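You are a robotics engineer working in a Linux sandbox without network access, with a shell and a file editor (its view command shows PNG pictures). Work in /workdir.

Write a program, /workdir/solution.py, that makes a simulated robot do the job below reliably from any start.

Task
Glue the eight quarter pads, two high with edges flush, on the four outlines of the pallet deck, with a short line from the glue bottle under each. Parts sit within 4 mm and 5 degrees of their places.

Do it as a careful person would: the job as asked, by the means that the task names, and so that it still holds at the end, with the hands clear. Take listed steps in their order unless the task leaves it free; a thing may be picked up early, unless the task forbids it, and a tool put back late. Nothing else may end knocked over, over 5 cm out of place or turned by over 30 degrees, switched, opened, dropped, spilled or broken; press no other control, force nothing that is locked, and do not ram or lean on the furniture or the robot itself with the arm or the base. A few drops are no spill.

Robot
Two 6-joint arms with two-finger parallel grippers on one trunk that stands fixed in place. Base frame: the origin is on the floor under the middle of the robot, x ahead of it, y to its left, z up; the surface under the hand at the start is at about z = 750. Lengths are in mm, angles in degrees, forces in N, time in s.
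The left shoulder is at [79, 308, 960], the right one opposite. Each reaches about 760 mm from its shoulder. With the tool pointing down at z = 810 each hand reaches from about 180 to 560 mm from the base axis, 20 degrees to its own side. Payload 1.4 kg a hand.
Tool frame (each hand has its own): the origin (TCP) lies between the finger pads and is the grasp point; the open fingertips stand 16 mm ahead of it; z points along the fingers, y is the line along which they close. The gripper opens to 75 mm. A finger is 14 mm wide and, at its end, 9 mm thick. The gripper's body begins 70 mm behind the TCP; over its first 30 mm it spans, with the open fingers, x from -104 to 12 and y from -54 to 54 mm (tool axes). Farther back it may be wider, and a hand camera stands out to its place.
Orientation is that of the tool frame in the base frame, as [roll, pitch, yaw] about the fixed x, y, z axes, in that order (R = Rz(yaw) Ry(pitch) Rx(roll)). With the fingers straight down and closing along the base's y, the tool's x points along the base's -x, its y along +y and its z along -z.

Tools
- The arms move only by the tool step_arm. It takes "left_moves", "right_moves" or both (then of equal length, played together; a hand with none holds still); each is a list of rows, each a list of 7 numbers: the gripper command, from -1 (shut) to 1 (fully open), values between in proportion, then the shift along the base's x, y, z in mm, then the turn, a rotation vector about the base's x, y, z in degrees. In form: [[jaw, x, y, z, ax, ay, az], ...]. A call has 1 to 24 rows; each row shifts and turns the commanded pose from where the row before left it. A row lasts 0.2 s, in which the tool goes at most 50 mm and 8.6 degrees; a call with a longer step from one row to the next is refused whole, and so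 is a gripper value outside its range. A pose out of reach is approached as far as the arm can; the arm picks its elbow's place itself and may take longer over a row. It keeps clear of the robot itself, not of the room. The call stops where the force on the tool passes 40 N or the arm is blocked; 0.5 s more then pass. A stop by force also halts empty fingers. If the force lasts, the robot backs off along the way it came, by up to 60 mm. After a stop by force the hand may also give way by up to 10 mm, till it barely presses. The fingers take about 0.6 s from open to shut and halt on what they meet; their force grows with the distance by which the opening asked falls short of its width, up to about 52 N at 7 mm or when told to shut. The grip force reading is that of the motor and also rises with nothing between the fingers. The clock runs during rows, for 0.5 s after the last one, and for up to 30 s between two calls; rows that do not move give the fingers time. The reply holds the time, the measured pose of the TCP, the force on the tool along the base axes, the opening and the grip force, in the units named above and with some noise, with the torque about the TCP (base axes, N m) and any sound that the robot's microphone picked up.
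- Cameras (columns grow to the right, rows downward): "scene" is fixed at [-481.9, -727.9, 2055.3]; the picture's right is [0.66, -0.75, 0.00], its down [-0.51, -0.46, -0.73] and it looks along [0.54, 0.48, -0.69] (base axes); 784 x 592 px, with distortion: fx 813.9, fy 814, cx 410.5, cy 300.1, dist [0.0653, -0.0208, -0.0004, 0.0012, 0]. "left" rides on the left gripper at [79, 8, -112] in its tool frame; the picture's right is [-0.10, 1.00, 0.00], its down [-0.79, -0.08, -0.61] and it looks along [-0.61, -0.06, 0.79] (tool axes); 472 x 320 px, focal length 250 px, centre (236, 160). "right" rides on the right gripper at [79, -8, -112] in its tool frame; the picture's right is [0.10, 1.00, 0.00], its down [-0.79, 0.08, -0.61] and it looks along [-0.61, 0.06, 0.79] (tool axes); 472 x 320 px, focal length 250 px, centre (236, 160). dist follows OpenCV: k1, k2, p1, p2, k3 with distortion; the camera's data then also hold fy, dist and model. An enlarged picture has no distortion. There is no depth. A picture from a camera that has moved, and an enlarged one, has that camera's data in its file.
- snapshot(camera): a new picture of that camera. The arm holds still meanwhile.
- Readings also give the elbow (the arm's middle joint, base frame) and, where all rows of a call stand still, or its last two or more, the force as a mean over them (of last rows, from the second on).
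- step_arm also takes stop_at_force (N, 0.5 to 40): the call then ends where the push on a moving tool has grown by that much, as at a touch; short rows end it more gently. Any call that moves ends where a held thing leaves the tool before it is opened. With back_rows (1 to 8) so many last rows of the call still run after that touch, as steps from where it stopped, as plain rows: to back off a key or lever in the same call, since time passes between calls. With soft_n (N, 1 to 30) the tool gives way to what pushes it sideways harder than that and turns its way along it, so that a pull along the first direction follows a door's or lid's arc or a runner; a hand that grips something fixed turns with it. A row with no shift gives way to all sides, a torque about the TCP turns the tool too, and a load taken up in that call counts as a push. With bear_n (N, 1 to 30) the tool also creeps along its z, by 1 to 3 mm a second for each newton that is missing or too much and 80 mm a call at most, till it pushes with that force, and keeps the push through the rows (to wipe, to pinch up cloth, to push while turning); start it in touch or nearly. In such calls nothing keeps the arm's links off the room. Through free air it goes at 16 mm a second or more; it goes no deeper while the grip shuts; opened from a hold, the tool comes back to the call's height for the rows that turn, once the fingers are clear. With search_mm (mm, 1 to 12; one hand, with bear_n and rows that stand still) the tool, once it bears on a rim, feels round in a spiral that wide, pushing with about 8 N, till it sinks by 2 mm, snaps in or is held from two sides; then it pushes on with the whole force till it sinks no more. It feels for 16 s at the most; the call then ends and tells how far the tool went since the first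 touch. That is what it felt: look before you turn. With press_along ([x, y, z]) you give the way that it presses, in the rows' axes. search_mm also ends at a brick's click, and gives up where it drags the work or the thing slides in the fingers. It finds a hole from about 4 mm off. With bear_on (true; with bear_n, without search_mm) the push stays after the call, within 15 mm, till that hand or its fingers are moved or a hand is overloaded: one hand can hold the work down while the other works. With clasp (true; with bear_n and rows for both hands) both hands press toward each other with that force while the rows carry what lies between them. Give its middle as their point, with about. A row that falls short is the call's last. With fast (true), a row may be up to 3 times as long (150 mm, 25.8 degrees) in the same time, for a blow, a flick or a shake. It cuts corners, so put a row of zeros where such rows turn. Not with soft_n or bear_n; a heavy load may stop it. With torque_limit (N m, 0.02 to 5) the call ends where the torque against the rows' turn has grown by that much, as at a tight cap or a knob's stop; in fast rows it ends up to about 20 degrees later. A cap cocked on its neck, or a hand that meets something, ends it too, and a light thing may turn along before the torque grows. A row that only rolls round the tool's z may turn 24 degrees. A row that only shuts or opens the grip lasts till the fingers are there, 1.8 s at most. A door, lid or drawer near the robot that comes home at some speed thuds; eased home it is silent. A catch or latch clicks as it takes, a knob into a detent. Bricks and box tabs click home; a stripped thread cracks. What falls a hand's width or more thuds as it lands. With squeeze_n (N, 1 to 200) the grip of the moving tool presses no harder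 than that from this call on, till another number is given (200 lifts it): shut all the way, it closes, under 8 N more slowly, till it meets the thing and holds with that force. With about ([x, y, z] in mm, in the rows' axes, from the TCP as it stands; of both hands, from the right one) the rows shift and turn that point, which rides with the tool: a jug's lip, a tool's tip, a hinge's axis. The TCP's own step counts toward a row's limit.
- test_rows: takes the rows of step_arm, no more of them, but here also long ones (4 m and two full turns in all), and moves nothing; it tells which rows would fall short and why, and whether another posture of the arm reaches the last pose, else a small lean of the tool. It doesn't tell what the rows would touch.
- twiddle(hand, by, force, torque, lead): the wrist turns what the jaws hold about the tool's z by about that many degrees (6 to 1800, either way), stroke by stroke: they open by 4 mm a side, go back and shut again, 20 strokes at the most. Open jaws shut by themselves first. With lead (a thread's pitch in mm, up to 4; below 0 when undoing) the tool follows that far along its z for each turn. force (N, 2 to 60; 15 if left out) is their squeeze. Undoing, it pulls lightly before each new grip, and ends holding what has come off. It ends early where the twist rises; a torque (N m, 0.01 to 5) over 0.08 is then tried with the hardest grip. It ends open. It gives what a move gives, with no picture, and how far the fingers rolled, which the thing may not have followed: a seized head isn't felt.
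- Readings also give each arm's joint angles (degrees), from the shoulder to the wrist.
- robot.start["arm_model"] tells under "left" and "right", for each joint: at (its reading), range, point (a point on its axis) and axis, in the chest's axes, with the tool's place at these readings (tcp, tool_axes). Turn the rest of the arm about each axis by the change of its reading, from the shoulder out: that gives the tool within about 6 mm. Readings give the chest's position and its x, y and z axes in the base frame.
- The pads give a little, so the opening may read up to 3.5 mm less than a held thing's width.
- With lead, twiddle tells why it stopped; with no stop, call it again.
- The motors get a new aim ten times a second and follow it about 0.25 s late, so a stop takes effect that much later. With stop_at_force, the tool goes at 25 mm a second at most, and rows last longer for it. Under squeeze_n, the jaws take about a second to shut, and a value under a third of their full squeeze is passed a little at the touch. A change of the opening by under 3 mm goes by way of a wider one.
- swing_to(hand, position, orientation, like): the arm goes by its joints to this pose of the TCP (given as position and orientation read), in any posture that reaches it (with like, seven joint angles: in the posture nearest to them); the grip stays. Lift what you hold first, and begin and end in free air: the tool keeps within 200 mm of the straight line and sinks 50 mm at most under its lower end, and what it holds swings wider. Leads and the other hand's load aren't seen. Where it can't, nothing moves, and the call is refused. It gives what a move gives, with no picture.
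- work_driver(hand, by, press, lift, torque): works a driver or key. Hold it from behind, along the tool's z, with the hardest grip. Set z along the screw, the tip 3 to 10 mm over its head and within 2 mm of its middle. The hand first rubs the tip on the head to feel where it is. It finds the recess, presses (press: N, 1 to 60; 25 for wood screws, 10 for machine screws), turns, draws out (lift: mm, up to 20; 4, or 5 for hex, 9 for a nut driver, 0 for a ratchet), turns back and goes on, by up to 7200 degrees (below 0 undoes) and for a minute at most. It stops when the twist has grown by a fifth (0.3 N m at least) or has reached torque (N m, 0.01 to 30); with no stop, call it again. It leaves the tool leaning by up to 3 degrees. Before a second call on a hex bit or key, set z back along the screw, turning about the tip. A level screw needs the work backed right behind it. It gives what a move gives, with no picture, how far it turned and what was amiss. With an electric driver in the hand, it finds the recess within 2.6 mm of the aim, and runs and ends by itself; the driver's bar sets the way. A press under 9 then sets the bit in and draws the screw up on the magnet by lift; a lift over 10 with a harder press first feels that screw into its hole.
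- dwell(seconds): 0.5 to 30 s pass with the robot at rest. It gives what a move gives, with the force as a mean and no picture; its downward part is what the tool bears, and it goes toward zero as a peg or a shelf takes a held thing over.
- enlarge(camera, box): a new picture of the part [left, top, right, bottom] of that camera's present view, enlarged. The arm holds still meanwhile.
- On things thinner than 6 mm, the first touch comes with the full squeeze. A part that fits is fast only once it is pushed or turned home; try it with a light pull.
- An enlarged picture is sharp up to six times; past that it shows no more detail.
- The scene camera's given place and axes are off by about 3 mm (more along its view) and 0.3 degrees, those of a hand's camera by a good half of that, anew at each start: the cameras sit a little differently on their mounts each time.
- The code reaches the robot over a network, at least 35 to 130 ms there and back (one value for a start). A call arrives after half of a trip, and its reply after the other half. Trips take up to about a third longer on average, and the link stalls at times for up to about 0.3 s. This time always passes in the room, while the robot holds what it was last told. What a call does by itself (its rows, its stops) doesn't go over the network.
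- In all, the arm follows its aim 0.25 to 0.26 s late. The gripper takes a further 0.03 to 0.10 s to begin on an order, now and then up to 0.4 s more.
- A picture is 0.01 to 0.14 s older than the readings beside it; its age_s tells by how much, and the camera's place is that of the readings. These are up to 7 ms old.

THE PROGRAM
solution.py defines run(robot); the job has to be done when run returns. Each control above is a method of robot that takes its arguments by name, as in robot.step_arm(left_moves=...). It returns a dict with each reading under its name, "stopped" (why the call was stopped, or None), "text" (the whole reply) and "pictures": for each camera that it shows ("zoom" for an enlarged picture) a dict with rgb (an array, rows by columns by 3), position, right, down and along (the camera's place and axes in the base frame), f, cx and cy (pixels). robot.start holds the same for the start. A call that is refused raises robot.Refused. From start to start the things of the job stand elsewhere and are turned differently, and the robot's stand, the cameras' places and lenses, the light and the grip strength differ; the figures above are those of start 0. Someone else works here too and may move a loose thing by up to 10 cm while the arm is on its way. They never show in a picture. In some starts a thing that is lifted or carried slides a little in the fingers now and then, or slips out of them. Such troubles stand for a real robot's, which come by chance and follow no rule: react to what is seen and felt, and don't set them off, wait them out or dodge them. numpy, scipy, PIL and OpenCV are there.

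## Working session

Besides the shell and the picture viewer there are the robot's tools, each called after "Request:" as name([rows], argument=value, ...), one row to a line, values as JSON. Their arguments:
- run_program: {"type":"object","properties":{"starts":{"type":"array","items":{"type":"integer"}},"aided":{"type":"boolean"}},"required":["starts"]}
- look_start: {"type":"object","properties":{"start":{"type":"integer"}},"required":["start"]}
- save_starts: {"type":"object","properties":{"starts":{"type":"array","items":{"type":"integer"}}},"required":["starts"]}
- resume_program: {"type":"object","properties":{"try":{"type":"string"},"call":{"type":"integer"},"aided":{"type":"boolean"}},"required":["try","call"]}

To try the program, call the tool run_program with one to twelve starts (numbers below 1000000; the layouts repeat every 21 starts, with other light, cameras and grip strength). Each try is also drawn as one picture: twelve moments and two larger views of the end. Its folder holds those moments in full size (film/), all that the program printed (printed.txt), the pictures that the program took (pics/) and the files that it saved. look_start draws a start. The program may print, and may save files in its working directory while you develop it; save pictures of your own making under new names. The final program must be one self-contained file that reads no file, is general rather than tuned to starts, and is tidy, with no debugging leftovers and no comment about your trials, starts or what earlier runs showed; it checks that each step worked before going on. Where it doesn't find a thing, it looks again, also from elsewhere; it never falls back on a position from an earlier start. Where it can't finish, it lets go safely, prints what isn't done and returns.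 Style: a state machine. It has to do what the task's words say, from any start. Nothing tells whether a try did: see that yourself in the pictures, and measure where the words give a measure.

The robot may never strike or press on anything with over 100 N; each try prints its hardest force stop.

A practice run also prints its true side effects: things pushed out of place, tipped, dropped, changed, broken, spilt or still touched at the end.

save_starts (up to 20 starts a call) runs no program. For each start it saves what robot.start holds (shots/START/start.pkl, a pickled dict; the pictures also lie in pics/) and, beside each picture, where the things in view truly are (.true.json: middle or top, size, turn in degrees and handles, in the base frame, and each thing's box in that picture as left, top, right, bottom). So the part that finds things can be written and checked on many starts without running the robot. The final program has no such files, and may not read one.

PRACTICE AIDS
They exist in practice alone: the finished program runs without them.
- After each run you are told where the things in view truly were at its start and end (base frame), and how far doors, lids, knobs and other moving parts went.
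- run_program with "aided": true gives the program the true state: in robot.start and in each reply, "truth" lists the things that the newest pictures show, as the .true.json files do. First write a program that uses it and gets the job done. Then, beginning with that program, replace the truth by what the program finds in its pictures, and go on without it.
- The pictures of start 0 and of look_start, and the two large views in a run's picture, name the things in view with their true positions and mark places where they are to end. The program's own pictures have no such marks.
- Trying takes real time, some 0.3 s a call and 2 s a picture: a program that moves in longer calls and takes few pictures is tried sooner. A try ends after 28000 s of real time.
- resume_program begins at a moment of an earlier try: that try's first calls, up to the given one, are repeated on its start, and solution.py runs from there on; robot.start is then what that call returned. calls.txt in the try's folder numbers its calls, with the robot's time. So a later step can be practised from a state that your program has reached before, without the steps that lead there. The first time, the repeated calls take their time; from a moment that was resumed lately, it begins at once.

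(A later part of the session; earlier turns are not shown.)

```bash
cd /workdir; ls; wc -l src/*; cat src/10_base* 
```

```text
dev
pics
runs
shots
solution.py
src
start0
tmp
  237 src/10_base.py
  381 src/20_vision.py
  262 src/30_arm.py
  437 src/40_plan.py
  467 src/50_job.py
 1784 total
"""Glue eight quarter pads, two high and flush, on the four outlines of the pallet deck.

The job is a state machine (class Job, at the end). Lengths are in mm and angles in degrees.
Poses are 4 x 4 matrices in the base frame; most helpers also take stacks of them.
"""
import re
from collections import namedtuple
from dataclasses import dataclass
from itertools import product

import cv2
import numpy as np
from numpy.linalg import inv, norm
from scipy.ndimage import map_coordinates
from scipy.optimize import least_squares, linear_sum_assignment
from scipy.spatial.transform import Rotation

# ------------------------------------------------------------------------------------ the things

TABLE = 750.0
PAD = np.array([50.0, 26.5, 15.0])          # half sizes; a pad's frame lies in its middle
LINER = 1.2                                 # the thickness of its top and bottom sheets
DECK = np.array([150.0, 100.0, 7.5])        # half sizes; the deck's frame lies on its top
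DECK_TOP = 773.0
OUTLINES = [(x, y) for y in (61.5, -61.5) for x in (-88.0, 88.0)]
OUTLINE = (51.5, 28.0)                      # half sizes, to the middle of the printed line
BOTTLE_RADIUS = 21.0                        # the bottle's frame lies at its tip, which points down
BOTTLE_LENGTH = 142.0
LABEL = (78.0, 128.0)                       # the black band, measured from the tip
HOLDER_FLOOR, HOLDER_RIM = 768.0, 821.0
BENCH = ((-425.0, 470.0), (-150.0, 380.0))  # the free work top round the deck, in the deck's frame


class Trouble(Exception):
    """A step didn't work as it should."""


# -------------------------------------------------------------------------------------- geometry

X, Y, Z = 0, 1, 2


def shift(x=0.0, y=0.0, z=0.0):
    offset = np.stack(np.broadcast_arrays(x, y, z), -1)
    pose = np.tile(np.eye(4), offset.shape[:-1] + (1, 1))
    pose[..., :3, 3] = offset
    return pose


def turn(axis, degrees):
    angle = np.radians(degrees)
    pose = np.tile(np.eye(4), np.shape(angle) + (1, 1))
    i, j = (axis + 1) % 3, (axis + 2) % 3
    pose[..., i, i] = pose[..., j, j] = np.cos(angle)
    pose[..., j, i], pose[..., i, j] = np.sin(angle), -np.sin(angle)
    return pose


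def twist(step):
    """The pose for a shift and a rotation vector (six numbers)."""
    step = np.asarray(step, float)
    pose = shift(*step[..., :3].T)
    pose[..., :3, :3] = Rotation.from_rotvec(step[..., 3:], degrees=True).as_matrix()
    return pose


def untwist(pose):
    rotation = Rotation.from_matrix(pose[..., :3, :3]).as_rotvec(degrees=True)
    return np.concatenate([pose[..., :3, 3], rotation], -1)


def step_between(a, b):
    """The shift and the turn, along the base axes, that lead from one pose to another."""
    step = untwist(b @ inv(a))
    step[..., :3] = b[..., :3, 3] - a[..., :3, 3]
    return step


def apply(pose, points):
    return np.asarray(points) @ np.swapaxes(pose[..., :3, :3], -1, -2) + pose[..., None, :3, 3]


def flat(x, y, z, yaw=0.0):
    return shift(x, y, z) @ turn(Z, yaw)


def heading(vector):
    return np.degrees(np.arctan2(vector[..., 1], vector[..., 0]))


def levelled(pose, z):
    return flat(pose[0, 3], pose[1, 3], z, heading(pose[:3, 0]))


def apart(a, b):
    """The distance between two poses as seen from above."""
    return norm(a[..., :2, 3] - b[..., :2, 3], axis=-1)


def raised(pose, by):
    return shift(z=by) @ pose


def combinations(*values):
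    return np.array(list(product(*values)), float).T


def pointing(tilt):
    """Fingers down and leaning towards +x by tilt, with the camera on the -x side."""
    return turn(Y, 180.0 - np.asarray(tilt))


# An upright solid in its own frame: a box of half sizes `half`, its sides rounded out by `radius`.
Solid = namedtuple("Solid", "pose half radius", defaults=(0.0,))


def block(frame, xs, ys, zs):
    low, high = np.array([xs, ys, zs], float).T
    return Solid(frame @ shift(*(low + high) / 2), (high - low) / 2)


def column(place, radius, bottom, top):
    middle = shift(place[0, 3], place[1, 3], (bottom + top) / 2)
    return Solid(middle, np.array([0.0, 0.0, (top - bottom) / 2]), radius)


def distance(points, solids):
    """The signed distance from each point to the nearest of the solids."""
    def outside(a, b):
        return np.hypot(np.maximum(a, 0), np.maximum(b, 0)) + np.minimum(np.maximum(a, b), 0)

    nearest = np.full(points.shape[:-1], np.inf)
    for pose, half, radius in solids:
        d = np.abs((points - pose[:3, 3]) @ pose[:3, :3]) - half
        nearest = np.minimum(nearest, outside(outside(d[..., 0], d[..., 1]) - radius, d[..., 2]))
    return nearest


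def rim(half, spacing, gap=0.0):
    """Points along the sides of a rectangle at z = 0, and their outward normals."""
    points, normals = [], []
    for axis, sign in product((X, Y), (-1, 1)):
        length = half[1 - axis] - gap
        for along in np.linspace(-length, length, int(2 * length / spacing) + 1):
            normals.append(sign * np.eye(3)[axis])
            points.append(normals[-1] * half[axis] + np.eye(3)[1 - axis] * along)
    return np.array(points), np.array(normals)


# ------------------------------------------------------------------------------------ kinematics

UPPER_ARM, FOREARM, FOREARM_BEND = 264.0, np.hypot(245, 60), np.degrees(np.arctan2(60, 245))
WRIST_TO_TCP = shift(44.0, 0.0, 166.3)
LONGEST_SPAN = 513.5        # from shoulder to forearm's end; the elbow is never quite straight
JOINT_RANGE = np.array([[-148, -88, FOREARM_BEND + 12, -86, 3, -117], [173, 118, 173, 86, 177, 117]])
JOINT_STIFFNESS = np.array([80, 80, 80, 10, 10, 10.0])      # N m per radian
JOINT_FRICTION = np.array([0.24, 0.72, 0.52, 0.46, 0.28, 0.38])   # as a lag in degrees
FINGERTIP = 16.0
SHELF = block(np.eye(4), (-78, 163), (-431, 431), (802, 864))    # the robot's own shoulder plate


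def finger(sign, opening):
    """The corners of one finger's cross-sections, in the tool frame."""
    sections = ((FINGERTIP, -7, 7, 9), (0, -12, 7, 9), (-22, -32, 9, 13), (-46, -56, 11, 20), (-70, -80, 12, 27))
    return np.array([(x, sign * (opening / 2 + y), z)
                     for z, back, front, thick in sections for x in (back, front) for y in (0, thick)])


class Chain:
    """The kinematics of one arm (side 1: left, -1: right), whose stand may be a little off."""

    def __init__(self, side, stand_error=np.zeros(6)):
        self.side = side
        self.stand = shift(60.0, 300.0 * side, 960.0) @ twist(stand_error)

    def links(self, q):
        """The frames of shoulder, elbow, forearm's end, wrist and tool."""
        q = np.moveaxis(np.asarray(q), -1, 0)
        shoulder = self.stand @ turn(Z, -self.side * q[0]) @ shift(20.0)
        elbow = shoulder @ turn(Y, q[1]) @ shift(z=UPPER_ARM)
        forearm = elbow @ turn(Y, q[2] - 90) @ shift(245.0, 0.0, 60.0)
        wrist = forearm @ turn(Y, q[3] - 90) @ shift(z=-74.0)
        hand = wrist @ turn(X, self.side * (q[4] - 90)) @ turn(Z, self.side * q[5]) @ turn(Y, 180.0)
        return shoulder, elbow, forearm, wrist, hand @ WRIST_TO_TCP

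    def forward(self, q):
        return self.links(q)[-1]

    def inverse(self, pose):
        """The joint angles for a tool pose; out of reach, the arm is stretched towards it."""
        def corner(a, b, opposite):
            return np.degrees(np.arccos(np.clip((a * a + b * b - opposite ** 2) / (2 * a * b), -1, 1)))

        hand = inv(self.stand) @ pose @ inv(WRIST_TO_TCP)
        wrist = hand[..., :3, 3]
        swing = heading(wrist)
        r = turn(Z, -swing) @ hand @ turn(Y, 180.0)
        pitch = np.arctan2(r[..., 0, 2], r[..., 2, 2])
        lean = -np.degrees(np.arcsin(np.clip(r[..., 1, 2], -1, 1)))
        spin = np.degrees(np.arctan2(r[..., 1, 0], r[..., 1, 1]))
        out = norm(wrist[..., :2], axis=-1) - 20 + 74 * np.sin(pitch)
        up = wrist[..., 2] + 74 * np.cos(pitch)
        span = np.minimum(np.hypot(out, up), LONGEST_SPAN)
        shoulder = np.degrees(np.arctan2(out, up)) - corner(UPPER_ARM, span, FOREARM)
        elbow = 180 - corner(UPPER_ARM, FOREARM, span) + FOREARM_BEND
        nod = np.degrees(pitch) - shoulder - elbow + 180
        return np.stack([-self.side * swing, shoulder, elbow, nod, 90 + self.side * lean, self.side * spin], -1)

    def weight_moments(self, q):
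        """How hard the arm's own weight bears on each joint, in rough units."""
        frames = self.links(q)
        r = [(frame[..., :3, 3] * frames[0][..., :3, 0]).sum(-1) / 100 for frame in frames]
        masses = [((r[0] + r[1]) / 2, 1.4), ((r[1] + r[2]) / 2, 1.0), (r[3], 0.8), ((r[3] + r[4]) / 2, 0.7)]
        moments = [sum((at - r[j]) * mass for at, mass in masses[j:]) for j in range(3)]
        sideways = 0.6 * self.side * (frames[4][..., :3, 2] * frames[0][..., :3, 1]).sum(-1)
        return np.stack([0 * sideways, *moments, sideways, 0 * sideways], -1)

    def give(self, q, force, point):
        """How far the joints give way when the hand exerts a force at a point of the tool frame."""
        places = apply(self.forward(q[:, None] + np.vstack([np.zeros(6), 0.01 * np.eye(6)])), [point])[:, :, 0]
        levers = (places[:, 1:] - places[:, :1]) / np.radians(0.01) / 1000
        return np.degrees(levers @ np.asarray(force, float) / JOINT_STIFFNESS)

    def clearance(self, q, opening, solids, load=None):
        """The gap between the solids and balls that cover the arm, its hand and what that holds."""
        shoulder, elbow, forearm, wrist, tool = self.links(q)
        hand = [(*point, 1.5) for sign in (-1, 1) for point in finger(sign, opening)]
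        hand += [(x, y, -87, 21) for x in (-88, -60, -32, -4) for y in (-45, -15, 15, 45)]
        hand += [(-44, 0, -128, 42), (-44, 0, -166, 42), (40, 0, -115, 16), (84, 0, -119, 29)]
        hand = np.array(hand, float) if load is None else np.vstack([hand, load])
        centres = np.concatenate([apply(tool, hand[:, :3]), apply(wrist, [(55, 0, 0)]), apply(elbow, [(0, 0, 0)]),
                                  apply(forearm, [(0, 0, 0), (-70, 0, 0), (-140, 0, 0)])], -2)
        upper_arm = np.linspace(raised(shoulder, -90.0)[..., :3, 3], elbow[..., :3, 3], 8, axis=-2)
        camera = apply(tool, [(84, 0, -119)])
        camera_gap = np.minimum(norm(upper_arm - camera, axis=-1).min(-1) - 104, camera[..., 0, Z] - 26 - TABLE)
        return np.minimum((distance(centres, solids) - np.r_[hand[:, 3], 44, 50, 45, 40, 40]).min(-1), camera_gap)
```

```bash
cd /workdir; cat src/30_arm*
```

```text
# ------------------------------------------------------------------------------------------ arms

OPEN = 75.0
SHOULDER = np.eye(6)[1]
Load = namedtuple("Load", "balls weight middle")     # in the tool frame
Sighting = namedtuple("Sighting", "arm reading rising deck doubt")   # the deck in the camera's frame


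class Arm:
    """One arm. The poses given to it and by it are true ones, as far as it is calibrated."""

    # Its errors: the joints' zeros, their sag and their play, the camera's mount, the arm's stand.
    USUAL = np.r_[[0] * 6, 0, 0.04, 0, 0.1, 0.2, 0, 0.12, [0.05] * 5, [0] * 12]
    DOUBT = np.r_[1.0, 1.0, 1.0, 2.5, 1.5, 2.5, 0.01, 0.04, 0.04, 0.3, 0.3, 0.01, [0.05] * 6,
                  [2.0] * 3, [0.2] * 3, 4.0, 4.0, 2.0, 0.6, 0.6, 0.01]

    def __init__(self, robot, hand):
        self.robot, self.hand = robot, hand
        self.side = 1 if hand == "left" else -1
        self.motors = self.chain = Chain(self.side)
        self.errors = self.USUAL.copy()
        self.reply = robot.start
        self.aim = self.read_pose()
        self.mount = inv(self.aim) @ camera_pose(robot.start["pictures"][hand])
        self.lead = np.zeros(6)              # what the joints' aims need beyond their friction
        self.rising = np.zeros(6, int)       # the way each joint went last
        self.slack = np.zeros(6)             # how much of its friction each joint's aim has taken up
        self.jaw = OPEN
        self.load = None
        self.rest = self.motors.stand @ turn(Z, 60.0 * self.side) @ shift(250.0, 0.0, 60.0) @ pointing(20.0)

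    # -- readings

    def read_pose(self):
        pose = shift(*self.reply[f"{self.hand}_position"])
        pose[:3, :3] = Rotation.from_euler("xyz", self.reply[f"{self.hand}_orientation"], degrees=True).as_matrix()
        return pose

    def deviation(self, reading, rising, errors):
        """What to add to the motors' readings to get the true joint angles."""
        return errors[:6] + errors[6:12] * self.motors.weight_moments(reading) - errors[12:18] * (2 * rising - 1)

    def tool_and_camera(self, reading, rising, errors):
        tool = Chain(self.side, errors[24:]).forward(reading + self.deviation(reading, rising, errors))
        return tool, tool @ self.mount @ twist(errors[18:24])

    @property
    def q(self):
        reading = self.motors.inverse(self.read_pose())
        return reading + self.deviation(reading, self.rising, self.errors)

    @property
    def pose(self):
        return self.chain.forward(self.q)

    @property
    def limits(self):
        return JOINT_RANGE + self.errors[:6]

    @property
    def opening(self):
        return self.reply[f"{self.hand}_gripper_width"]

    def look(self):
        picture = self.robot.snapshot(camera=self.hand)["pictures"][self.hand]
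        reading = self.motors.inverse(camera_pose(picture) @ inv(self.mount))
        tool, camera = self.tool_and_camera(reading, self.rising, self.errors)
        body = shape_of(block(np.eye(4), (-104, 12), (-54, 54), (-100, -70)))
        fingers = [apply(tool, finger(sign, self.opening)) for sign in (-1, 1)]
        view = View(picture, camera, [apply(tool, body), shape_of(SHELF)], fingers)
        view.reading, view.tool = reading, tool
        return view

    def effort(self, poses, opening, solids, load=None):
        """A cost for each pose that grows near the joints' limits and the solids; inf where it can't be."""
        q = self.chain.inverse(poses)
        margin = np.minimum(q - self.limits[0], self.limits[1] - q).min(-1)
        cost = np.full(margin.shape, np.inf)
        within = margin > 3
        if within.any():
            room = self.chain.clearance(q[within], opening, solids, load)
            strain = 30 * np.exp(-margin[within] / 7) + 40 * np.exp((JOINT_RANGE[0, 2] - q[within, 2]) / 12)
            cost[within] = np.where(room > 0, 25 * np.exp(-np.abs(room) / 5) + strain, np.inf)
        return cost

    # -- motion

    def send(self, steps, **options):
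        """Play the steps; long ones are split into rows."""
        rows = []
        for step in steps:
            parts = int(max(norm(step[:3]) / 49, norm(step[3:]) / 8.4)) + 1
            rows += [[2 * self.jaw / OPEN - 1, *(step / parts).tolist()]] * parts
        while rows:
            try:
                self.reply = self.robot.step_arm(**{f"{self.hand}_moves": rows[:24]}, **options)
            except self.robot.Refused as refusal:
                raise Trouble(f"a move was refused: {refusal}") from None
            if self.reply["stopped"]:
                self.aim = self.read_pose()
                raise Trouble(f"the {self.hand} arm was stopped: {self.reply['stopped']}")
            short = re.search(r"out of reach.*?row (\d+).*?short by ([\d.]+) mm and ([\d.]+)", self.reply["text"])
            played = int(short[1]) if short else 24      # a row that falls short is a call's last
            for row in rows[:played]:
                turned = twist([0, 0, 0, *row[4:]]) @ self.aim
                turned[:3, 3] = self.aim[:3, 3] + row[1:4]
                self.aim = turned
            if short and (float(short[2]) > 12 or float(short[3]) > 8):
                raise Trouble(f"a pose is out of the {self.hand} arm's reach")
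            rows = rows[played:]

    def aim_at(self, angles):
        """Take the motors' aims through these joint angles, and give the arm time to get there."""
        poses = np.concatenate([self.aim[None], self.motors.forward(np.clip(angles, *JOINT_RANGE))])
        self.send(np.vstack([step_between(poses[:-1], poses[1:]), np.zeros((1, 6))]))

    def paced(self, path, speed):
        """Joint angles along a path, one set for each row: `speed` mm a row, eased at both ends."""
        poses = self.chain.forward(path)
        steps = step_between(poses[:-1], poses[1:])
        turns = np.maximum(norm(steps[:, 3:], axis=1), np.abs(np.diff(path, axis=0)).max(1))
        cost = np.maximum(norm(steps[:, :3], axis=1) / speed, turns / min(7.5, speed / 4))
        gone = np.r_[0, np.cumsum(cost + 1e-9)]
        rows = np.arange(int(gone[-1]) + (3 if gone[-1] > 1 else 2))
        shares = np.cumsum(np.minimum(1, np.minimum((rows + 1) / 1.8, (len(rows) - rows) / 2.8)))
        return np.stack([np.interp(shares / shares[-1] * gone[-1], gone, joint) for joint in path.T], -1)

    def follow(self, path, speed, push=None, at=(0, 0, 0)):
        """Go along a path of joint angles, with the aims led ahead by what friction and load take.
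        `push` is the force to exert at the point `at` of the tool frame, where the move touches."""
        rows, last = self.paced(path, speed), self.q
        rising = []
        for q in rows:
            moves = np.abs(q - last) > 0.03
            self.rising = np.where(moves, q > last, self.rising)
            last = np.where(moves, q, last)
            rising.append(self.rising)
        rising = np.array(rising)
        aims = rows - self.deviation(rows - self.errors[:6], rising, self.errors) + (2 * rising - 1) * JOINT_FRICTION
        if self.load:
            aims += self.chain.give(rows, (0, 0, self.load.weight), self.load.middle)
        if push is not None:
            aims += self.chain.give(rows, push, at)
        self.slack = (2 * self.rising - 1) * JOINT_FRICTION
        self.aim_at(aims + self.lead)
        if push is None:
            self.lead = np.clip(self.lead + 0.7 * np.clip(rows[-1] - self.q, -0.8, 0.8), -1.6, 1.6)

    def line(self, *goals, speed=20.0, **contact):
        """Move the tool straight to one pose after the other."""
        shares = np.linspace(0, 1, 16)[:, None]
        poses = [a @ twist(shares * untwist(inv(a) @ b)) for a, b in zip((self.pose, *goals), goals)]
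        self.follow(np.clip(self.chain.inverse(np.concatenate(poses)), *self.limits), speed, **contact)

    def settle(self, goal, within):
        """Make up for what the last move fell short of its goal."""
        for _ in range(3):
            if norm(step_between(self.pose, goal)[:3]) > within:
                self.line(goal, speed=8.0)

    def dip(self, height):
        """The turn of the shoulder that lowers the tool by so much."""
        return np.degrees(height / (apart(self.pose, self.chain.stand) - 20))

    def above(self, goal, height):
        """The pose from which the shoulder alone lowers the tool to the goal."""
        return self.chain.forward(self.chain.inverse(goal) - self.dip(height) * SHOULDER)

    def nudge(self, turns, share, steps=1):
        """Turn joints a little, taking up that share of their friction. A joint that is to stand
        still has its aim put in the middle of its friction, so that it doesn't creep."""
        slack = np.where(turns * self.slack > 0, self.slack, share * np.sign(turns) * JOINT_FRICTION)
        start = self.motors.inverse(self.aim) + slack - self.slack
        self.rising, self.slack = np.where(turns, turns > 0, self.rising), slack
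        self.aim_at(start + np.linspace(1 / steps, 1, steps)[:, None] * turns)

    def trims(self, goal):
        """The turns of the shoulder and of the wrist that lead to a goal close by, and the wrist's share of the way."""
        joints, needs = np.eye(6)[[1, 3, 4, 5]], [X, Y, Z, 5]
        effects = step_between(self.pose[None], self.chain.forward(self.q + 0.01 * joints))[:, needs] / 0.01
        turns = np.linalg.solve(effects.T, step_between(self.pose, goal)[needs])
        return turns[0], turns[1:] @ joints[1:], norm(turns[1:] @ effects[1:])

    def line_up(self, goal, height, within):
        """Stop so high above a goal close by, where the shoulder alone would lower the tool to it."""
        for attempt in range(8):
            drop, wrist, miss = self.trims(goal)
            drop -= self.dip(height)
            drop *= abs(drop) > self.dip(0.4 * height)
            if miss < within + 0.08 * attempt and not drop and not self.slack[[0, 2]].any():
                break
            wrist *= np.abs(wrist) > [0, 0, 0, 0.08, 0.12, 0.45]
            self.nudge(0.75 * wrist + 0.8 * drop * SHOULDER, 0.7)

    def touch_down(self, goal):
        """Lower the tool by the shoulder alone, till it is at the goal or gets no lower."""
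        for _ in range(4):
            drop = self.trims(goal)[0]
            self.nudge((max(drop, 0.0) + self.dip(1.5)) * SHOULDER, 1.0, 2)
            if not self.dip(0.7) < self.trims(goal)[0] < drop - self.dip(0.4) and self.trims(goal)[0] < self.dip(2.5):
                break

    def press(self, force):
        """Bear straight down on what the tool touches."""
        self.aim_at(self.motors.inverse(self.aim) + self.chain.give(self.q[None], (0, 0, -force), (0, 0, 0)))

    def travel(self, goal, solids, speed=45.0):
        """Go to a pose by the lowest way that clears the solids."""
        start, end = self.q, np.clip(self.chain.inverse(goal), *self.limits)
        u = np.linspace(0, 1, 61)
        across = self.chain.forward(start + np.clip((u[:, None] - 0.12) / 0.76, 0, 1) * (end - start))
        arch = np.clip(np.minimum(u, 1 - u) / 0.22, 0, 1)
        least_lack, way = np.inf, None
        for height in (0, 25, 50, 80, 120, 170, 230):
            path = np.clip(self.chain.inverse(raised(across, height * arch)), *self.limits)
            room = self.chain.clearance(path, max(self.jaw, self.opening), solids, self.load and self.load.balls)
            lack = (np.minimum(14, np.minimum(room[0] + 80 * u, room[-1] + 80 * (1 - u)) - 1) - room).max()
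            if lack < least_lack - 1:
                least_lack, way = lack, path
            if lack <= 0:
                break
        if least_lack > 12:
            raise Trouble(f"no free way for the {self.hand} arm")
        self.follow(way, speed)
        if np.abs(self.q - way[-1]).max() > 2.5:
            self.line(goal)

    def grip(self, opening, squeeze=25.0):
        self.jaw = opening
        self.send(np.zeros((2, 6)), squeeze_n=squeeze)

    def wait(self, seconds):
        self.reply = self.robot.dwell(seconds=float(np.clip(seconds, 0.5, 30)))


def calibrate(arms, sightings, deck):
    """Fit the arms' errors and the deck's pose to sightings of the deck; returns that pose."""
    arms = [arm for arm in arms if any(sighting.arm is arm for sighting in sightings)]
    floor = np.diag([0.5, 0.5, 0.4, 0.08, 0.08, 0.08]) ** 2

    def unpack(x):
        return deck @ flat(x[0], x[1], 0.0, x[2]), x[3:].reshape(len(arms), -1)

    def residuals(x):
        pose, scores = unpack(x)
        parts = [x[3:]]
        for arm, score in zip(arms, scores):
            readings, rising, seen, doubt = map(np.array, zip(*[s[1:] for s in sightings if s.arm is arm]))
            _, cameras = arm.tool_and_camera(readings, rising, Arm.USUAL + score * Arm.DOUBT)
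            error = untwist(inv(cameras @ seen) @ pose)
            error = np.linalg.solve(np.linalg.cholesky(doubt + floor), error[..., None]).ravel()
            parts.append(error / (1 + (error / 6) ** 2) ** 0.25)
        return np.concatenate(parts)

    start = np.r_[0, 0, 0, np.ravel([(arm.errors - Arm.USUAL) / Arm.DOUBT for arm in arms])]
    deck, scores = unpack(least_squares(residuals, start, ftol=1e-4).x)
    for arm, score in zip(arms, scores):
        arm.errors = Arm.USUAL + score * Arm.DOUBT
        arm.chain = Chain(arm.side, arm.errors[24:])
    return deck
```

```bash
cd /workdir; cat src/40_plan*
```

```text
# ------------------------------------------------------------------------------- the bench, plans

PICK_HOVER, LAY_HOVER, BOTTLE_HOVER, GLUE_HOVER = 55.0, 45.0, 75.0, 22.0
BOTTLE_STANDOFF = 60.0
CAREFUL = 24.0           # a cost up to which a pick is a sure thing
BOTTLE_GRIP = 110.0      # the height of the grip above the bottle's tip
LINE = 56.0              # the length of a line of glue
HOOK_DEPTH = 14.0        # how far below its top a fingertip hooks a pad
DRAG = 0.5               # the share of a pressing fingertip's way that a pad follows
ENDS = turn(Z, np.array([0.0, 180.0]))     # a pad can be taken from either end

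# Ways to hold a pad: the tool's poses in the pad's frame, a cost for each, and the opening to use.
Grips = namedtuple("Grips", "poses costs opening")


def laying_grips():
    """Square grips near the pad's middle, with which it can be laid exactly."""
    tilt, back = combinations((0, -10, -20, 10, 20, 28, 35), (0, -20, 12, 24))
    costs = 0.3 * np.abs(tilt) + 0.012 * tilt ** 2 + 0.015 * back ** 2 + 20 * (back < 0)
    return Grips(shift(-back, 0.0, 6.0) @ pointing(tilt), costs, 68.0)


def fetching_grips():
    """Grips that only bring a pad nearer. For more reach they may be slanted, askew or at its very end."""
    tilt, back, roll, yaw = combinations((-20, 0, 15, 28, 36, 42, 47, 51), (-20, 0, 12, 24, 34, 42), (0, -9, 9, -15, 15), (0, -16, 16))
    poses = turn(Z, yaw) @ turn(X, roll) @ pointing(tilt)
    lowest = apply(poses, np.vstack([finger(sign, 70.0)[:4] for sign in (-1, 1)]))[..., Z].min(1)
    z = 5 - PAD[Z] - lowest - np.abs(roll) / 4 + 0.8 * np.maximum(tilt - 42, 0) * (roll == 0)
    y = (8 * poses[:, X, Z] * poses[:, X, Y] + (2.5 - z) * poses[:, Z, Y]) / poses[:, Y, Y]
    poses = shift(-back, y, z) @ poses
    bite = PAD[X] - np.abs(apply(poses, [(0, -28, 9), (0, 28, 9)])[..., X]).max(1)
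    costs = 0.1 * np.abs(tilt) + 0.02 * np.maximum(tilt - 35, 0) ** 2 + 0.6 * np.abs(roll) + np.abs(yaw)
    keep = (bite > 10) & (roll * yaw >= 0) & ((yaw == 0) | (tilt > 20))
    return Grips(poses[keep], (costs + 40 * np.exp(-bite / 10))[keep], OPEN)


LAYING, FETCHING = laying_grips(), fetching_grips()

PAD_BALLS = np.array([(x, y, 0, 15) for x in (-38, -13, 13, 38) for y in (-14, 14)], float)
BOTTLE_BALLS = np.array([(0, 0, 9, 9), (0, 0, 24, 16), *[(0, 0, z, 23) for z in (45, 65, 85, 105, 125)]], float)


@dataclass(eq=False)
class Loose:
    """A pad on the bench."""
    pose: np.ndarray
    seen_from: float     # the distance at which its pose was measured
    hits: int = 1
    tried: tuple = ()    # the tool's poses in the attempts on it that failed

    def reluctance(self, tools):
        """A cost for doing again what has failed."""
        cost = 10.0 * len(self.tried)
        for tool in self.tried:
            cost = cost + 25 * np.exp(-norm(tools[..., :3, :] * [90, 90, 90, 1] - tool[:3] * [90, 90, 90, 1], axis=(-2, -1)) / 35)
        return cost


@dataclass(eq=False)
class Spot:
    """An outline and what stands on it; poses are in the deck's frame."""
    place: np.ndarray
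    pads: list
    glued_at: float = -np.inf
    drawn_at: float = None
    strokes: int = 0
    white: float = 0.0   # the area of glue seen on it

    def surface(self, layer=None):
        return raised(self.place, 2 * PAD[Z] * (len(self.pads) if layer is None else layer))


# A pad's move: `grip` is the tool in the pad's frame; it goes to `spot`, or else to `goal` on the bench.
Move = namedtuple("Move", "cost arm pad start grip goal spot")
Pull = namedtuple("Pull", "cost arm pad start end force way length")
Gluing = namedtuple("Gluing", "cost arm grip take strokes")      # strokes: spot, start, end


def overlap(pad, other):
    return distance(apply(pad, [(-24, 0, 0), (0, 0, 0), (24, 0, 0)]), [Solid(other, PAD)]).min() < 12


def nearer_end(pad, like):
    """A pad's pose, taken from the end that makes it most like another."""
    return pad @ ENDS[int(pad[:3, X] @ like[:3, X] < 0)]


def ground(top):
    return block(np.eye(4), (-1000, 1500), (-1500, 1500), (0, top))


def held(balls, pose, weight, middle):
    return Load(np.c_[apply(pose, balls[:, :3]), balls[:, 3]], weight, apply(pose, [middle])[0])


def grip_efforts(arm, pads, grips, hover, solids):
    """The effort for each pad pose, end and grip, at the pad and above it."""
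    tools = pads[..., None, None, :, :] @ ENDS[:, None] @ grips.poses
    cost = arm.effort(tools, grips.opening, solids)
    fine = np.isfinite(cost)
    cost[fine] = np.maximum(cost[fine], arm.effort(raised(tools[fine], hover), grips.opening, solids))
    return cost


def some(grips, which):
    return Grips(grips.poses[which], grips.costs[which], grips.opening)


def fingertip_strokes(pad, way, arm):
    """Tool poses from which the shut fingers can draw a pad along `way`, hooked behind one of its
    sides or else pressing on its top; for each, how far it can take the pad and how askew it acts."""
    lean, tilt, spin = combinations((0, -12, 12, -26, 26), (0, 20, 33, 42, 49, 55, 60, 65), (0, -70, 70, -88, 88, -105, 105))
    turned = turn(Z, heading(pad[:3, 3] - arm.chain.stand[:3, 3]) + lean) @ pointing(tilt) @ turn(Z, spin)
    sections = np.vstack([finger(sign, 0.0).reshape(5, 4, 3)[:3] for sign in (-1, 1)]).reshape(2, 3, 4, 3)
    points = apply(turned, np.linspace(sections[:, :-1], sections[:, 1:], 9).reshape(-1, 3))
    lowest, every = points[np.arange(len(points)), points[..., Z].argmin(1)], np.arange(len(points))
    local = way @ pad[:3, :3]
    sides = [*[(x, y * PAD[Y], 0, y) for x in (-38, -18, 0, 18, 38) for y in (-1, 1)], (-PAD[X], 0, -1, 0), (PAD[X], 0, 1, 0)]
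    for x, y, *normal in [*sides, *product((-34, -12, 12, 34), (-15, 0, 15), [0], [0])]:
        contact, outward = apply(pad, [(x, y, PAD[Z])])[0], pad[:3, :2] @ normal
        if outward @ way < -0.6:
            below = points[..., Z] < lowest[:, None, Z] + HOOK_DEPTH + 2
            places = contact + 5 * outward - points[every, np.where(below, points @ outward, np.inf).argmin(1)]
            places[:, Z] = contact[Z] - HOOK_DEPTH - lowest[:, Z]
            askew = 0.15 * abs(x * local[Y] - y * local[X]) + 25 * (1 + outward @ way)
            yield shift(*places.T) @ turned, np.inf, askew + 0.08 * tilt
        elif not outward.any():
            ahead = ((PAD[:2] - [x, y] * np.sign(local[:2])) / (np.abs(local[:2]) + 1e-6)).min()
            yield shift(*(contact - lowest).T) @ turned, (ahead - 20) / (1 / DRAG - 1), 12 + 0.08 * tilt


class Bench:
    """What is known of the things, and the plans that follow from it."""

    def __init__(self, deck, arms):
        self.deck, self.arms = deck, arms
        self.frame = levelled(deck, TABLE)
        self.spots = [Spot(shift(x, y), []) for x, y in OUTLINES]
        self.loose = []
        self.bottle = None
        self.card_end = 55.0
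        self.daring = CAREFUL     # the most that a pick may cost

    # -- what stands in the way

    def surroundings(self):
        """The robot's shelf and what lines the work top: racks left, stock right, the card behind."""
        far = [x for x, y, _ in apply(inv(self.frame), [pad.pose[:3, 3] for pad in self.sure_pads()] or np.zeros((0, 3)))
               if x > -50 and y > 250]
        self.card_end = min([self.card_end, *[x - 90 for x in far]])
        return [SHELF,
                block(self.frame, (-1000, -435), (-130, 150), (0, 110)),
                block(self.frame, (-1000, -450), (105, 200), (0, 138)),
                block(self.frame, (485, 1200), (-60, 700), (0, 180)),
                block(self.frame @ shift(y=266.0) @ turn(X, -20.0), (-1000, self.card_end), (0, 200), (0, 290))]

    def jig(self):
        return Solid(raised(self.deck, -15.0), np.array([160.0, 114.0, 13.0]))

    def stacks(self, layers=0, but=None):
        heights = [(spot, max(len(spot.pads), layers)) for spot in self.spots if spot is not but]
        return [Solid(raised(self.deck @ spot.place, n * PAD[Z]), PAD * [1, 1, n]) for spot, n in heights if n]

    def holder(self, with_bottle=True):
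        if self.bottle is None:
            return []
        solids = [column(self.bottle, 30, TABLE, HOLDER_RIM), Solid(levelled(self.bottle, TABLE), np.array([0, 0, 8.0]), 46)]
        return solids + [column(self.bottle, BOTTLE_RADIUS, TABLE, HOLDER_FLOOR + BOTTLE_LENGTH)] * with_bottle

    def solids(self, but=None, layers=0, with_bottle=True):
        return (self.surroundings() + self.holder(with_bottle) + self.stacks(layers, but)
                + [Solid(pad.pose, PAD) for pad in self.loose if pad is not but])

    def airways(self, with_bottle=True):
        """The solids for a journey, which keeps above the loose pads wherever they may lie."""
        top = HOLDER_FLOOR + BOTTLE_LENGTH if self.bottle is None else TABLE + 2 * PAD[Z] + 5
        return self.surroundings() + self.holder(with_bottle) + self.stacks() + [ground(top)]

    # -- where the pads are

    def note(self, view, hidden=()):
        """Bring the loose pads up to date with a picture."""
        hidden = [*hidden, *[shape_of(solid) for solid in self.stacks() + self.holder()[2:]]]
        fresh = [pose for pose in find_pads(view, self.deck, hidden) if self.on_top(pose, 0.0)]
        mask, cardboard = view.without(hidden), view.cardboard()
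        for pad in list(self.loose):
            span = norm(pad.pose[:3, 3] - view.eye) ** 2 / (view.eye[Z] - TABLE)
            match = [k for k, pose in enumerate(fresh) if overlap(pose, pad.pose)]
            top = apply(pad.pose, np.c_[combinations((-38, 0, 38), (-16, 16)).T, [PAD[Z]] * 6])
            if match:
                pose = fresh.pop(match[0])
                pad.hits += 1
                if span < pad.seen_from or span < 500:
                    pad.pose, pad.seen_from = pose, span
            elif span < 900 and view.shows(top, mask).all() and view.sample(cardboard, view.pixels(top)).mean() < 0:
                self.loose.remove(pad)
        self.loose += [Loose(pose, norm(pose[:3, 3] - view.eye) ** 2 / (view.eye[Z] - TABLE)) for pose in fresh]

    def sight(self, view, spot, deck, hidden=()):
        """The deck near a guess, as a picture shows it round a spot: by its edges, its outlines and
        the pads laid so far. None if the picture is at odds with that."""
        def model(frame):
            groups = by_contrast(view, frame, flat_edges(view, frame, apply(local, points), normals, None, masks[0]))
            for other in self.spots:
                groups.append(outline_edges(view, frame, local @ other.place, masks[0]))
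                if other.pads:
                    edges = top_edges(view, frame, local @ other.pads[-1], masks[len(other.pads)])
                    groups.append(by_contrast(view, frame, edges)[0])
            return groups

        local, (points, normals) = inv(spot.place), rim(DECK, 5.0, 5.0)
        masks = [self.clear_above(view, layer, hidden) for layer in range(3)]
        fit = track(view, deck @ spot.place, model, (2.0, 2.0, 1.2, 0.25, 0.25, 0.4), (8, 5, 3, 2, 2))
        return fit.pose @ local if fit.found >= 0.5 * fit.shown - 5 else None

    def clear_above(self, view, layer, hidden=()):
        """The part of a picture in which nothing stands before so many layers of pads."""
        taller = [Solid(self.deck @ pad, PAD + 0.5) for spot in self.spots for pad in spot.pads[layer:]]
        return view.without([*hidden, *map(shape_of, taller + self.holder()[2:])])

    def on_top(self, poses, margin):
        local = (inv(self.deck) @ poses)[..., :2, 3]
        low, high = np.array(BENCH).T
        return ((local > low + margin) & (local < high - margin)).all(-1)

    def sure_pads(self):
        return [pad for pad in self.loose if pad.hits > 1 or pad.seen_from < 350]

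    def openings(self):
        """The places still to be filled, as spot and layer, the lower layer first."""
        return [(spot, layer) for layer in (0, 1) for spot in self.spots if len(spot.pads) <= layer]

    # -- plans for the pads

    def lay_costs(self, spot, layer):
        """For each arm, end and laying grip."""
        pad = raised(self.deck @ spot.surface(layer), PAD[Z])
        solids = self.solids(but=spot, layers=layer + 1)
        return np.array([grip_efforts(arm, pad, LAYING, LAY_HOVER, solids) for arm in self.arms]) + LAYING.costs

    def pick_efforts(self, poses, but, layers, grips):
        """For each arm, pose of the pad, end and grip."""
        solids = self.solids(but=but, layers=layers) + [self.jig()]
        return np.array([grip_efforts(arm, poses, grips, PICK_HOVER, solids) for arm in self.arms])

    def pick_costs(self, pad, layers, grips, extra=0.0):
        """For each arm, end and grip; inf where that is more than is dared."""
        costs = self.pick_efforts(pad.pose, pad, layers, grips) + extra
        costs += pad.reluctance(pad.pose @ ENDS[:, None] @ grips.poses) - 10 * len(pad.tried)
        return np.where(costs < self.daring, costs + 10 * len(pad.tried), np.inf)

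    def matches(self):
        """The best moves that take pads straight to the places still to be filled: one list entry
        for each opening, None where no pad is handy."""
        openings, pads = self.openings(), self.sure_pads()
        picks = {layer: [self.pick_costs(pad, layer + 1, LAYING) for pad in pads] for layer in {layer for _, layer in openings}}
        table = []
        for spot, layer in openings:
            lay = self.lay_costs(spot, layer)
            table.append([])
            for pad, pick in zip(pads, picks[layer]):
                total = pick.min(1) + lay.min(1)
                a, g = np.unravel_index(total.argmin(), total.shape)
                goal = raised(spot.surface(layer), PAD[Z]) @ ENDS[lay[a, :, g].argmin()]
                start = pad.pose @ ENDS[pick[a, :, g].argmin()]
                table[-1].append(Move(total[a, g], self.arms[a], pad, start, LAYING.poses[g], goal, spot))
        costs = [[min(move.cost, 2e4 / (1 + layer)) for move in row] for row, (_, layer) in zip(table, openings)]
        moves = [None] * len(openings)
        for row, col in zip(*linear_sum_assignment(np.reshape(costs, (len(openings), len(pads))))):
            if np.isfinite(table[row][col].cost):
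                moves[row] = table[row][col]
        return moves

    def free_places(self, but=None):
        """Poses on the bench with room for a pad and for the fingers round it."""
        x, y, yaw = combinations(*[np.arange(low + 25, high, 25.0) for low, high in BENCH], (0, 45, 90, 135))
        places = self.deck @ flat(x, y, TABLE + PAD[Z] - DECK_TOP, yaw)
        edge = apply(places, rim(PAD, 25.0)[0] - [0, 0, 10])
        free = distance(edge, self.solids(but=but) + [self.jig()]).min(1) > 24
        return places[free & (apply(inv(self.deck), edge)[..., Y].min(1) > BENCH[Y][0])]

    def prospects(self, places, pad, spot, layer):
        """For each place on the bench, the cost of getting a pad from there to the spot: straight
        or, if no arm that can lay it there can get at it now, by one more fetch."""
        lays = self.lay_costs(spot, layer).min(1)
        best = np.unique(np.argsort(lays)[:, :3 if self.daring == CAREFUL else 8])
        picks = self.pick_efforts(places, pad, layer + 1, some(LAYING, best)).min(2)
        costs = np.where(picks < 0.6 * self.daring, picks + lays[:, None, best], np.inf).min((0, 2))
        able = np.isfinite(lays.min(1))
        if self.daring > CAREFUL and self.pick_costs(pad, 0, FETCHING, FETCHING.costs)[able].min() > 2 * CAREFUL:
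            plain = some(FETCHING, FETCHING.costs < 12)
            picks = (self.pick_efforts(places, pad, 0, plain) + plain.costs)[able].min((0, 2, 3))
            costs = np.minimum(costs, np.where(picks < 1.5 * CAREFUL, picks + 70, np.inf))
        return costs

    def fetch(self, pad, spot, layer):
        """The best move of a pad to a place on the bench from which it can go on to the spot."""
        picks = self.pick_costs(pad, 0, FETCHING, FETCHING.costs)
        if not np.isfinite(picks.min()):
            return None
        places = self.free_places(pad)
        onward = self.prospects(places, pad, spot, layer)
        places, onward = places[np.isfinite(onward)], onward[np.isfinite(onward)]
        moves, solids = [], self.solids(but=pad) + [self.jig()]
        for arm, pick in zip(self.arms, picks):
            for g in np.argsort(pick.min(0))[:8]:
                if np.isfinite(pick[:, g].min()) and len(places):
                    total = grip_efforts(arm, places, some(FETCHING, [g]), PICK_HOVER, solids)[..., 0]
                    total += (3 * pick[:, g].min() + onward + 0.02 * apart(places, pad.pose))[:, None]
                    k, end = np.unravel_index(total.argmin(), total.shape)
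                    start = pad.pose @ ENDS[pick[:, g].argmin()]
                    moves.append(Move(total[k, end], arm, pad, start, FETCHING.poses[g], places[k] @ ENDS[end], None))
        return cheapest(moves)

    def awkwardness(self, poses, pad):
        """How hard a pad would be to fetch in each of these poses."""
        costs = self.pick_efforts(poses, pad, 0, FETCHING) + FETCHING.costs
        return np.minimum(costs.min((0, 2, 3)), 100.0)

    def pull(self, pad):
        """The best stroke that draws a pad along, on a straight way to where it is easier to fetch."""
        solids = self.solids(but=pad) + [self.jig()]
        ways, lengths = turn(Z, np.arange(0, 360, 20.0))[:, :3, X], np.array([0, 15, 30, 50, 70, 95, 125, 160.0])
        poses = shift(*np.moveaxis(lengths[:, None, None] * ways, -1, 0)) @ pad.pose
        gaps = distance(apply(poses, rim(PAD, 15.0)[0] - [0, 0, 10]), solids).min(-1)
        free = np.logical_and.accumulate((gaps >= np.minimum(12, gaps[0] - 1)) & self.on_top(poses, 25.0))
        free &= np.any([apart(poses, arm.chain.stand) < apart(pad.pose, arm.chain.stand) - 1 for arm in self.arms], 0)
        gains = np.zeros(free.shape)
        gains[free] = self.awkwardness(pad.pose[None], pad) + 10 * len(pad.tried) - self.awkwardness(poses[free], pad)
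        gains -= 0.1 * lengths[:, None]
        pulls = []
        for n in np.argsort(-gains.max(0)):
            if gains[:, n].max() > 5 and len({tuple(pull.way) for pull in pulls}) < 3:
                pulls += self.strokes(pad, ways[n], lengths[gains[:, n].argmax()], gains[:, n].max(), solids)
        return cheapest(pulls)

    def strokes(self, pad, way, length, gain, solids):
        """The strokes that take a pad so far along a way, or a part of it."""
        pulls, solids = [], solids + [ground(TABLE - 4)]
        for arm in self.arms:
            for starts, most, askew in fingertip_strokes(pad.pose, way, arm):
                efforts = arm.effort(starts, 0.0, solids + [Solid(pad.pose, PAD - 9)])
                fine = np.flatnonzero(np.isfinite(efforts))
                starts, efforts, askew = starts[fine], efforts[fine], askew[fine]
                efforts = np.maximum(efforts, arm.effort(raised(starts, 30.0), 0.0, solids))
                for part in np.unique(np.minimum([18, 40, 65, 90], min(length, most))) if len(fine) and most > 8 else ():
                    ends = shift(*way * (part + 10 if np.isinf(most) else part / DRAG)) @ starts
                    efforts = np.maximum(efforts, arm.effort(ends, 0.0, solids))
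                    cost = efforts + askew + pad.reluctance(starts) - gain - 15 * part / length
                    k = cost.argmin()
                    if np.isfinite(cost[k]):
                        pulls.append(Pull(cost[k], arm, pad, starts[k], ends[k], 2.0 * np.isfinite(most), way, part))
        return pulls

    def next_task(self, wet):
        """What to do next, given the spots with wet glue: a Move, a Pull, a Gluing or nothing."""
        for self.daring in (CAREFUL, np.inf):
            moves = dict(zip(self.openings(), self.matches()))
            next_up = {spot: move for (spot, layer), move in moves.items() if layer == len(spot.pads)}
            ready = [next_up[spot] for spot in wet if next_up.get(spot)]
            if ready:
                return ready[0]
            due = {spot: move for spot, move in next_up.items() if not spot.pads} or next_up
            task = self.preparation(due, [move.pad for move in moves.values() if move])
            task = task or self.gluing([spot for spot, move in due.items() if move])
            if task:
                return task
        return None

    def preparation(self, due, promised):
        """A move or a pull that makes a pad handy for one of the due spots (spot: move) that lack one."""
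        lacking = [spot for spot, move in due.items() if not move and np.isfinite(self.lay_costs(spot, len(spot.pads)).min())]
        idle = [pad for pad in self.sure_pads() if pad not in promised and len(pad.tried) < 6]
        for spot in lacking:
            move = cheapest([self.fetch(pad, spot, len(spot.pads)) for pad in idle])
            if move:
                return move
        far = [pad for pad in idle if not np.isfinite(self.pick_costs(pad, 0, FETCHING, FETCHING.costs).min())]
        return cheapest([self.pull(pad) for pad in far]) if lacking else None

    def putting_aside(self, arm, grip):
        """The best place on the bench for the pad that an arm holds."""
        places = self.free_places()
        cost = grip_efforts(arm, places, Grips(grip[None], None, OPEN), PICK_HOVER, self.solids() + [self.jig()])[..., 0]
        cost += 0.05 * apart(places, arm.pose)[:, None]
        k, end = np.unravel_index(cost.argmin(), cost.shape)
        return cheapest([Move(cost[k, end], arm, None, None, grip, places[k] @ ENDS[end], None)])

    # -- plans for the glue

    def gluing(self, spots):
        """The best way to take the bottle and draw a line on as many of these spots as one grip allows."""
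        if self.bottle is None or not spots:
            return None
        headings = turn(Z, np.arange(0, 360, 10.0))
        solids = self.solids(with_bottle=False)
        plans = []
        for arm, tilt in product(self.arms, (30, 40, 50, 60)):
            grip = shift(z=BOTTLE_GRIP) @ pointing(tilt)

            def best_heading(tips, standoffs=0.0):
                tools = tips[:, None] @ headings @ grip @ shift(z=standoffs)
                twisted = np.abs(arm.chain.inverse(tools[0])[:, 4:] - [90, 0]) @ [0.3, 0.1]
                cost = arm.effort(tools, OPEN, solids).max(0) + twisted
                return cost.min(), headings[cost.argmin()]

            tip = shift(*self.bottle[:3, 3])
            cost, facing = best_heading(raised(tip, np.array([0, BOTTLE_HOVER, 0])), [[0], [0], [-BOTTLE_STANDOFF]])
            strokes = []
            for spot in spots:
                lane = (0, 10, -10)[spot.strokes % 3]
                ends = self.deck @ spot.surface() @ shift(np.array([-LINE, LINE]) / 2, lane)
                ends = shift(*ends[np.argsort(-apart(ends, arm.chain.stand)), :3, 3].T)
                effort, way = best_heading(np.concatenate([ends, raised(ends, GLUE_HOVER)]))
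                cost += min(effort, 1000)
                if np.isfinite(effort):
                    strokes.append((spot, *(ends @ way)))
            if strokes:
                plans.append(Gluing(cost + 0.5 * abs(tilt - 42), arm, grip, tip @ facing, strokes))
        return cheapest(plans)

    # -- places to look from

    def viewpoints(self, arm, target, spans, tilts=(-15, 0, 15, 30)):
        """Tool poses that put a point in the free part of the picture, their joint angles and effort."""
        bearing, tilt, span = combinations(np.arange(0, 360, 15), tilts, spans)
        poses = flat(*target[:3, 3], bearing) @ pointing(tilt) @ shift(0.42 * span - 79, 0.0, 112 - 0.91 * span)
        cost = arm.effort(raised(poses, -15.0), OPEN, self.airways()) + arm.effort(poses, OPEN, self.airways())
        sight = np.linspace(target[:3, 3] + [0, 0, 35], apply(poses, [(79, 0, -112)])[:, 0], 12)
        keep = (cost < 40) & (distance(sight, [SHELF] + self.holder()[2:]).min(0) > 10)
        return poses[keep], arm.chain.inverse(poses[keep]), (cost + 0.1 * span + 0.3 * np.abs(tilt))[keep]


def cheapest(plans):
    return min((plan for plan in plans if plan and np.isfinite(plan.cost)), key=lambda plan: plan.cost, default=None)
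```

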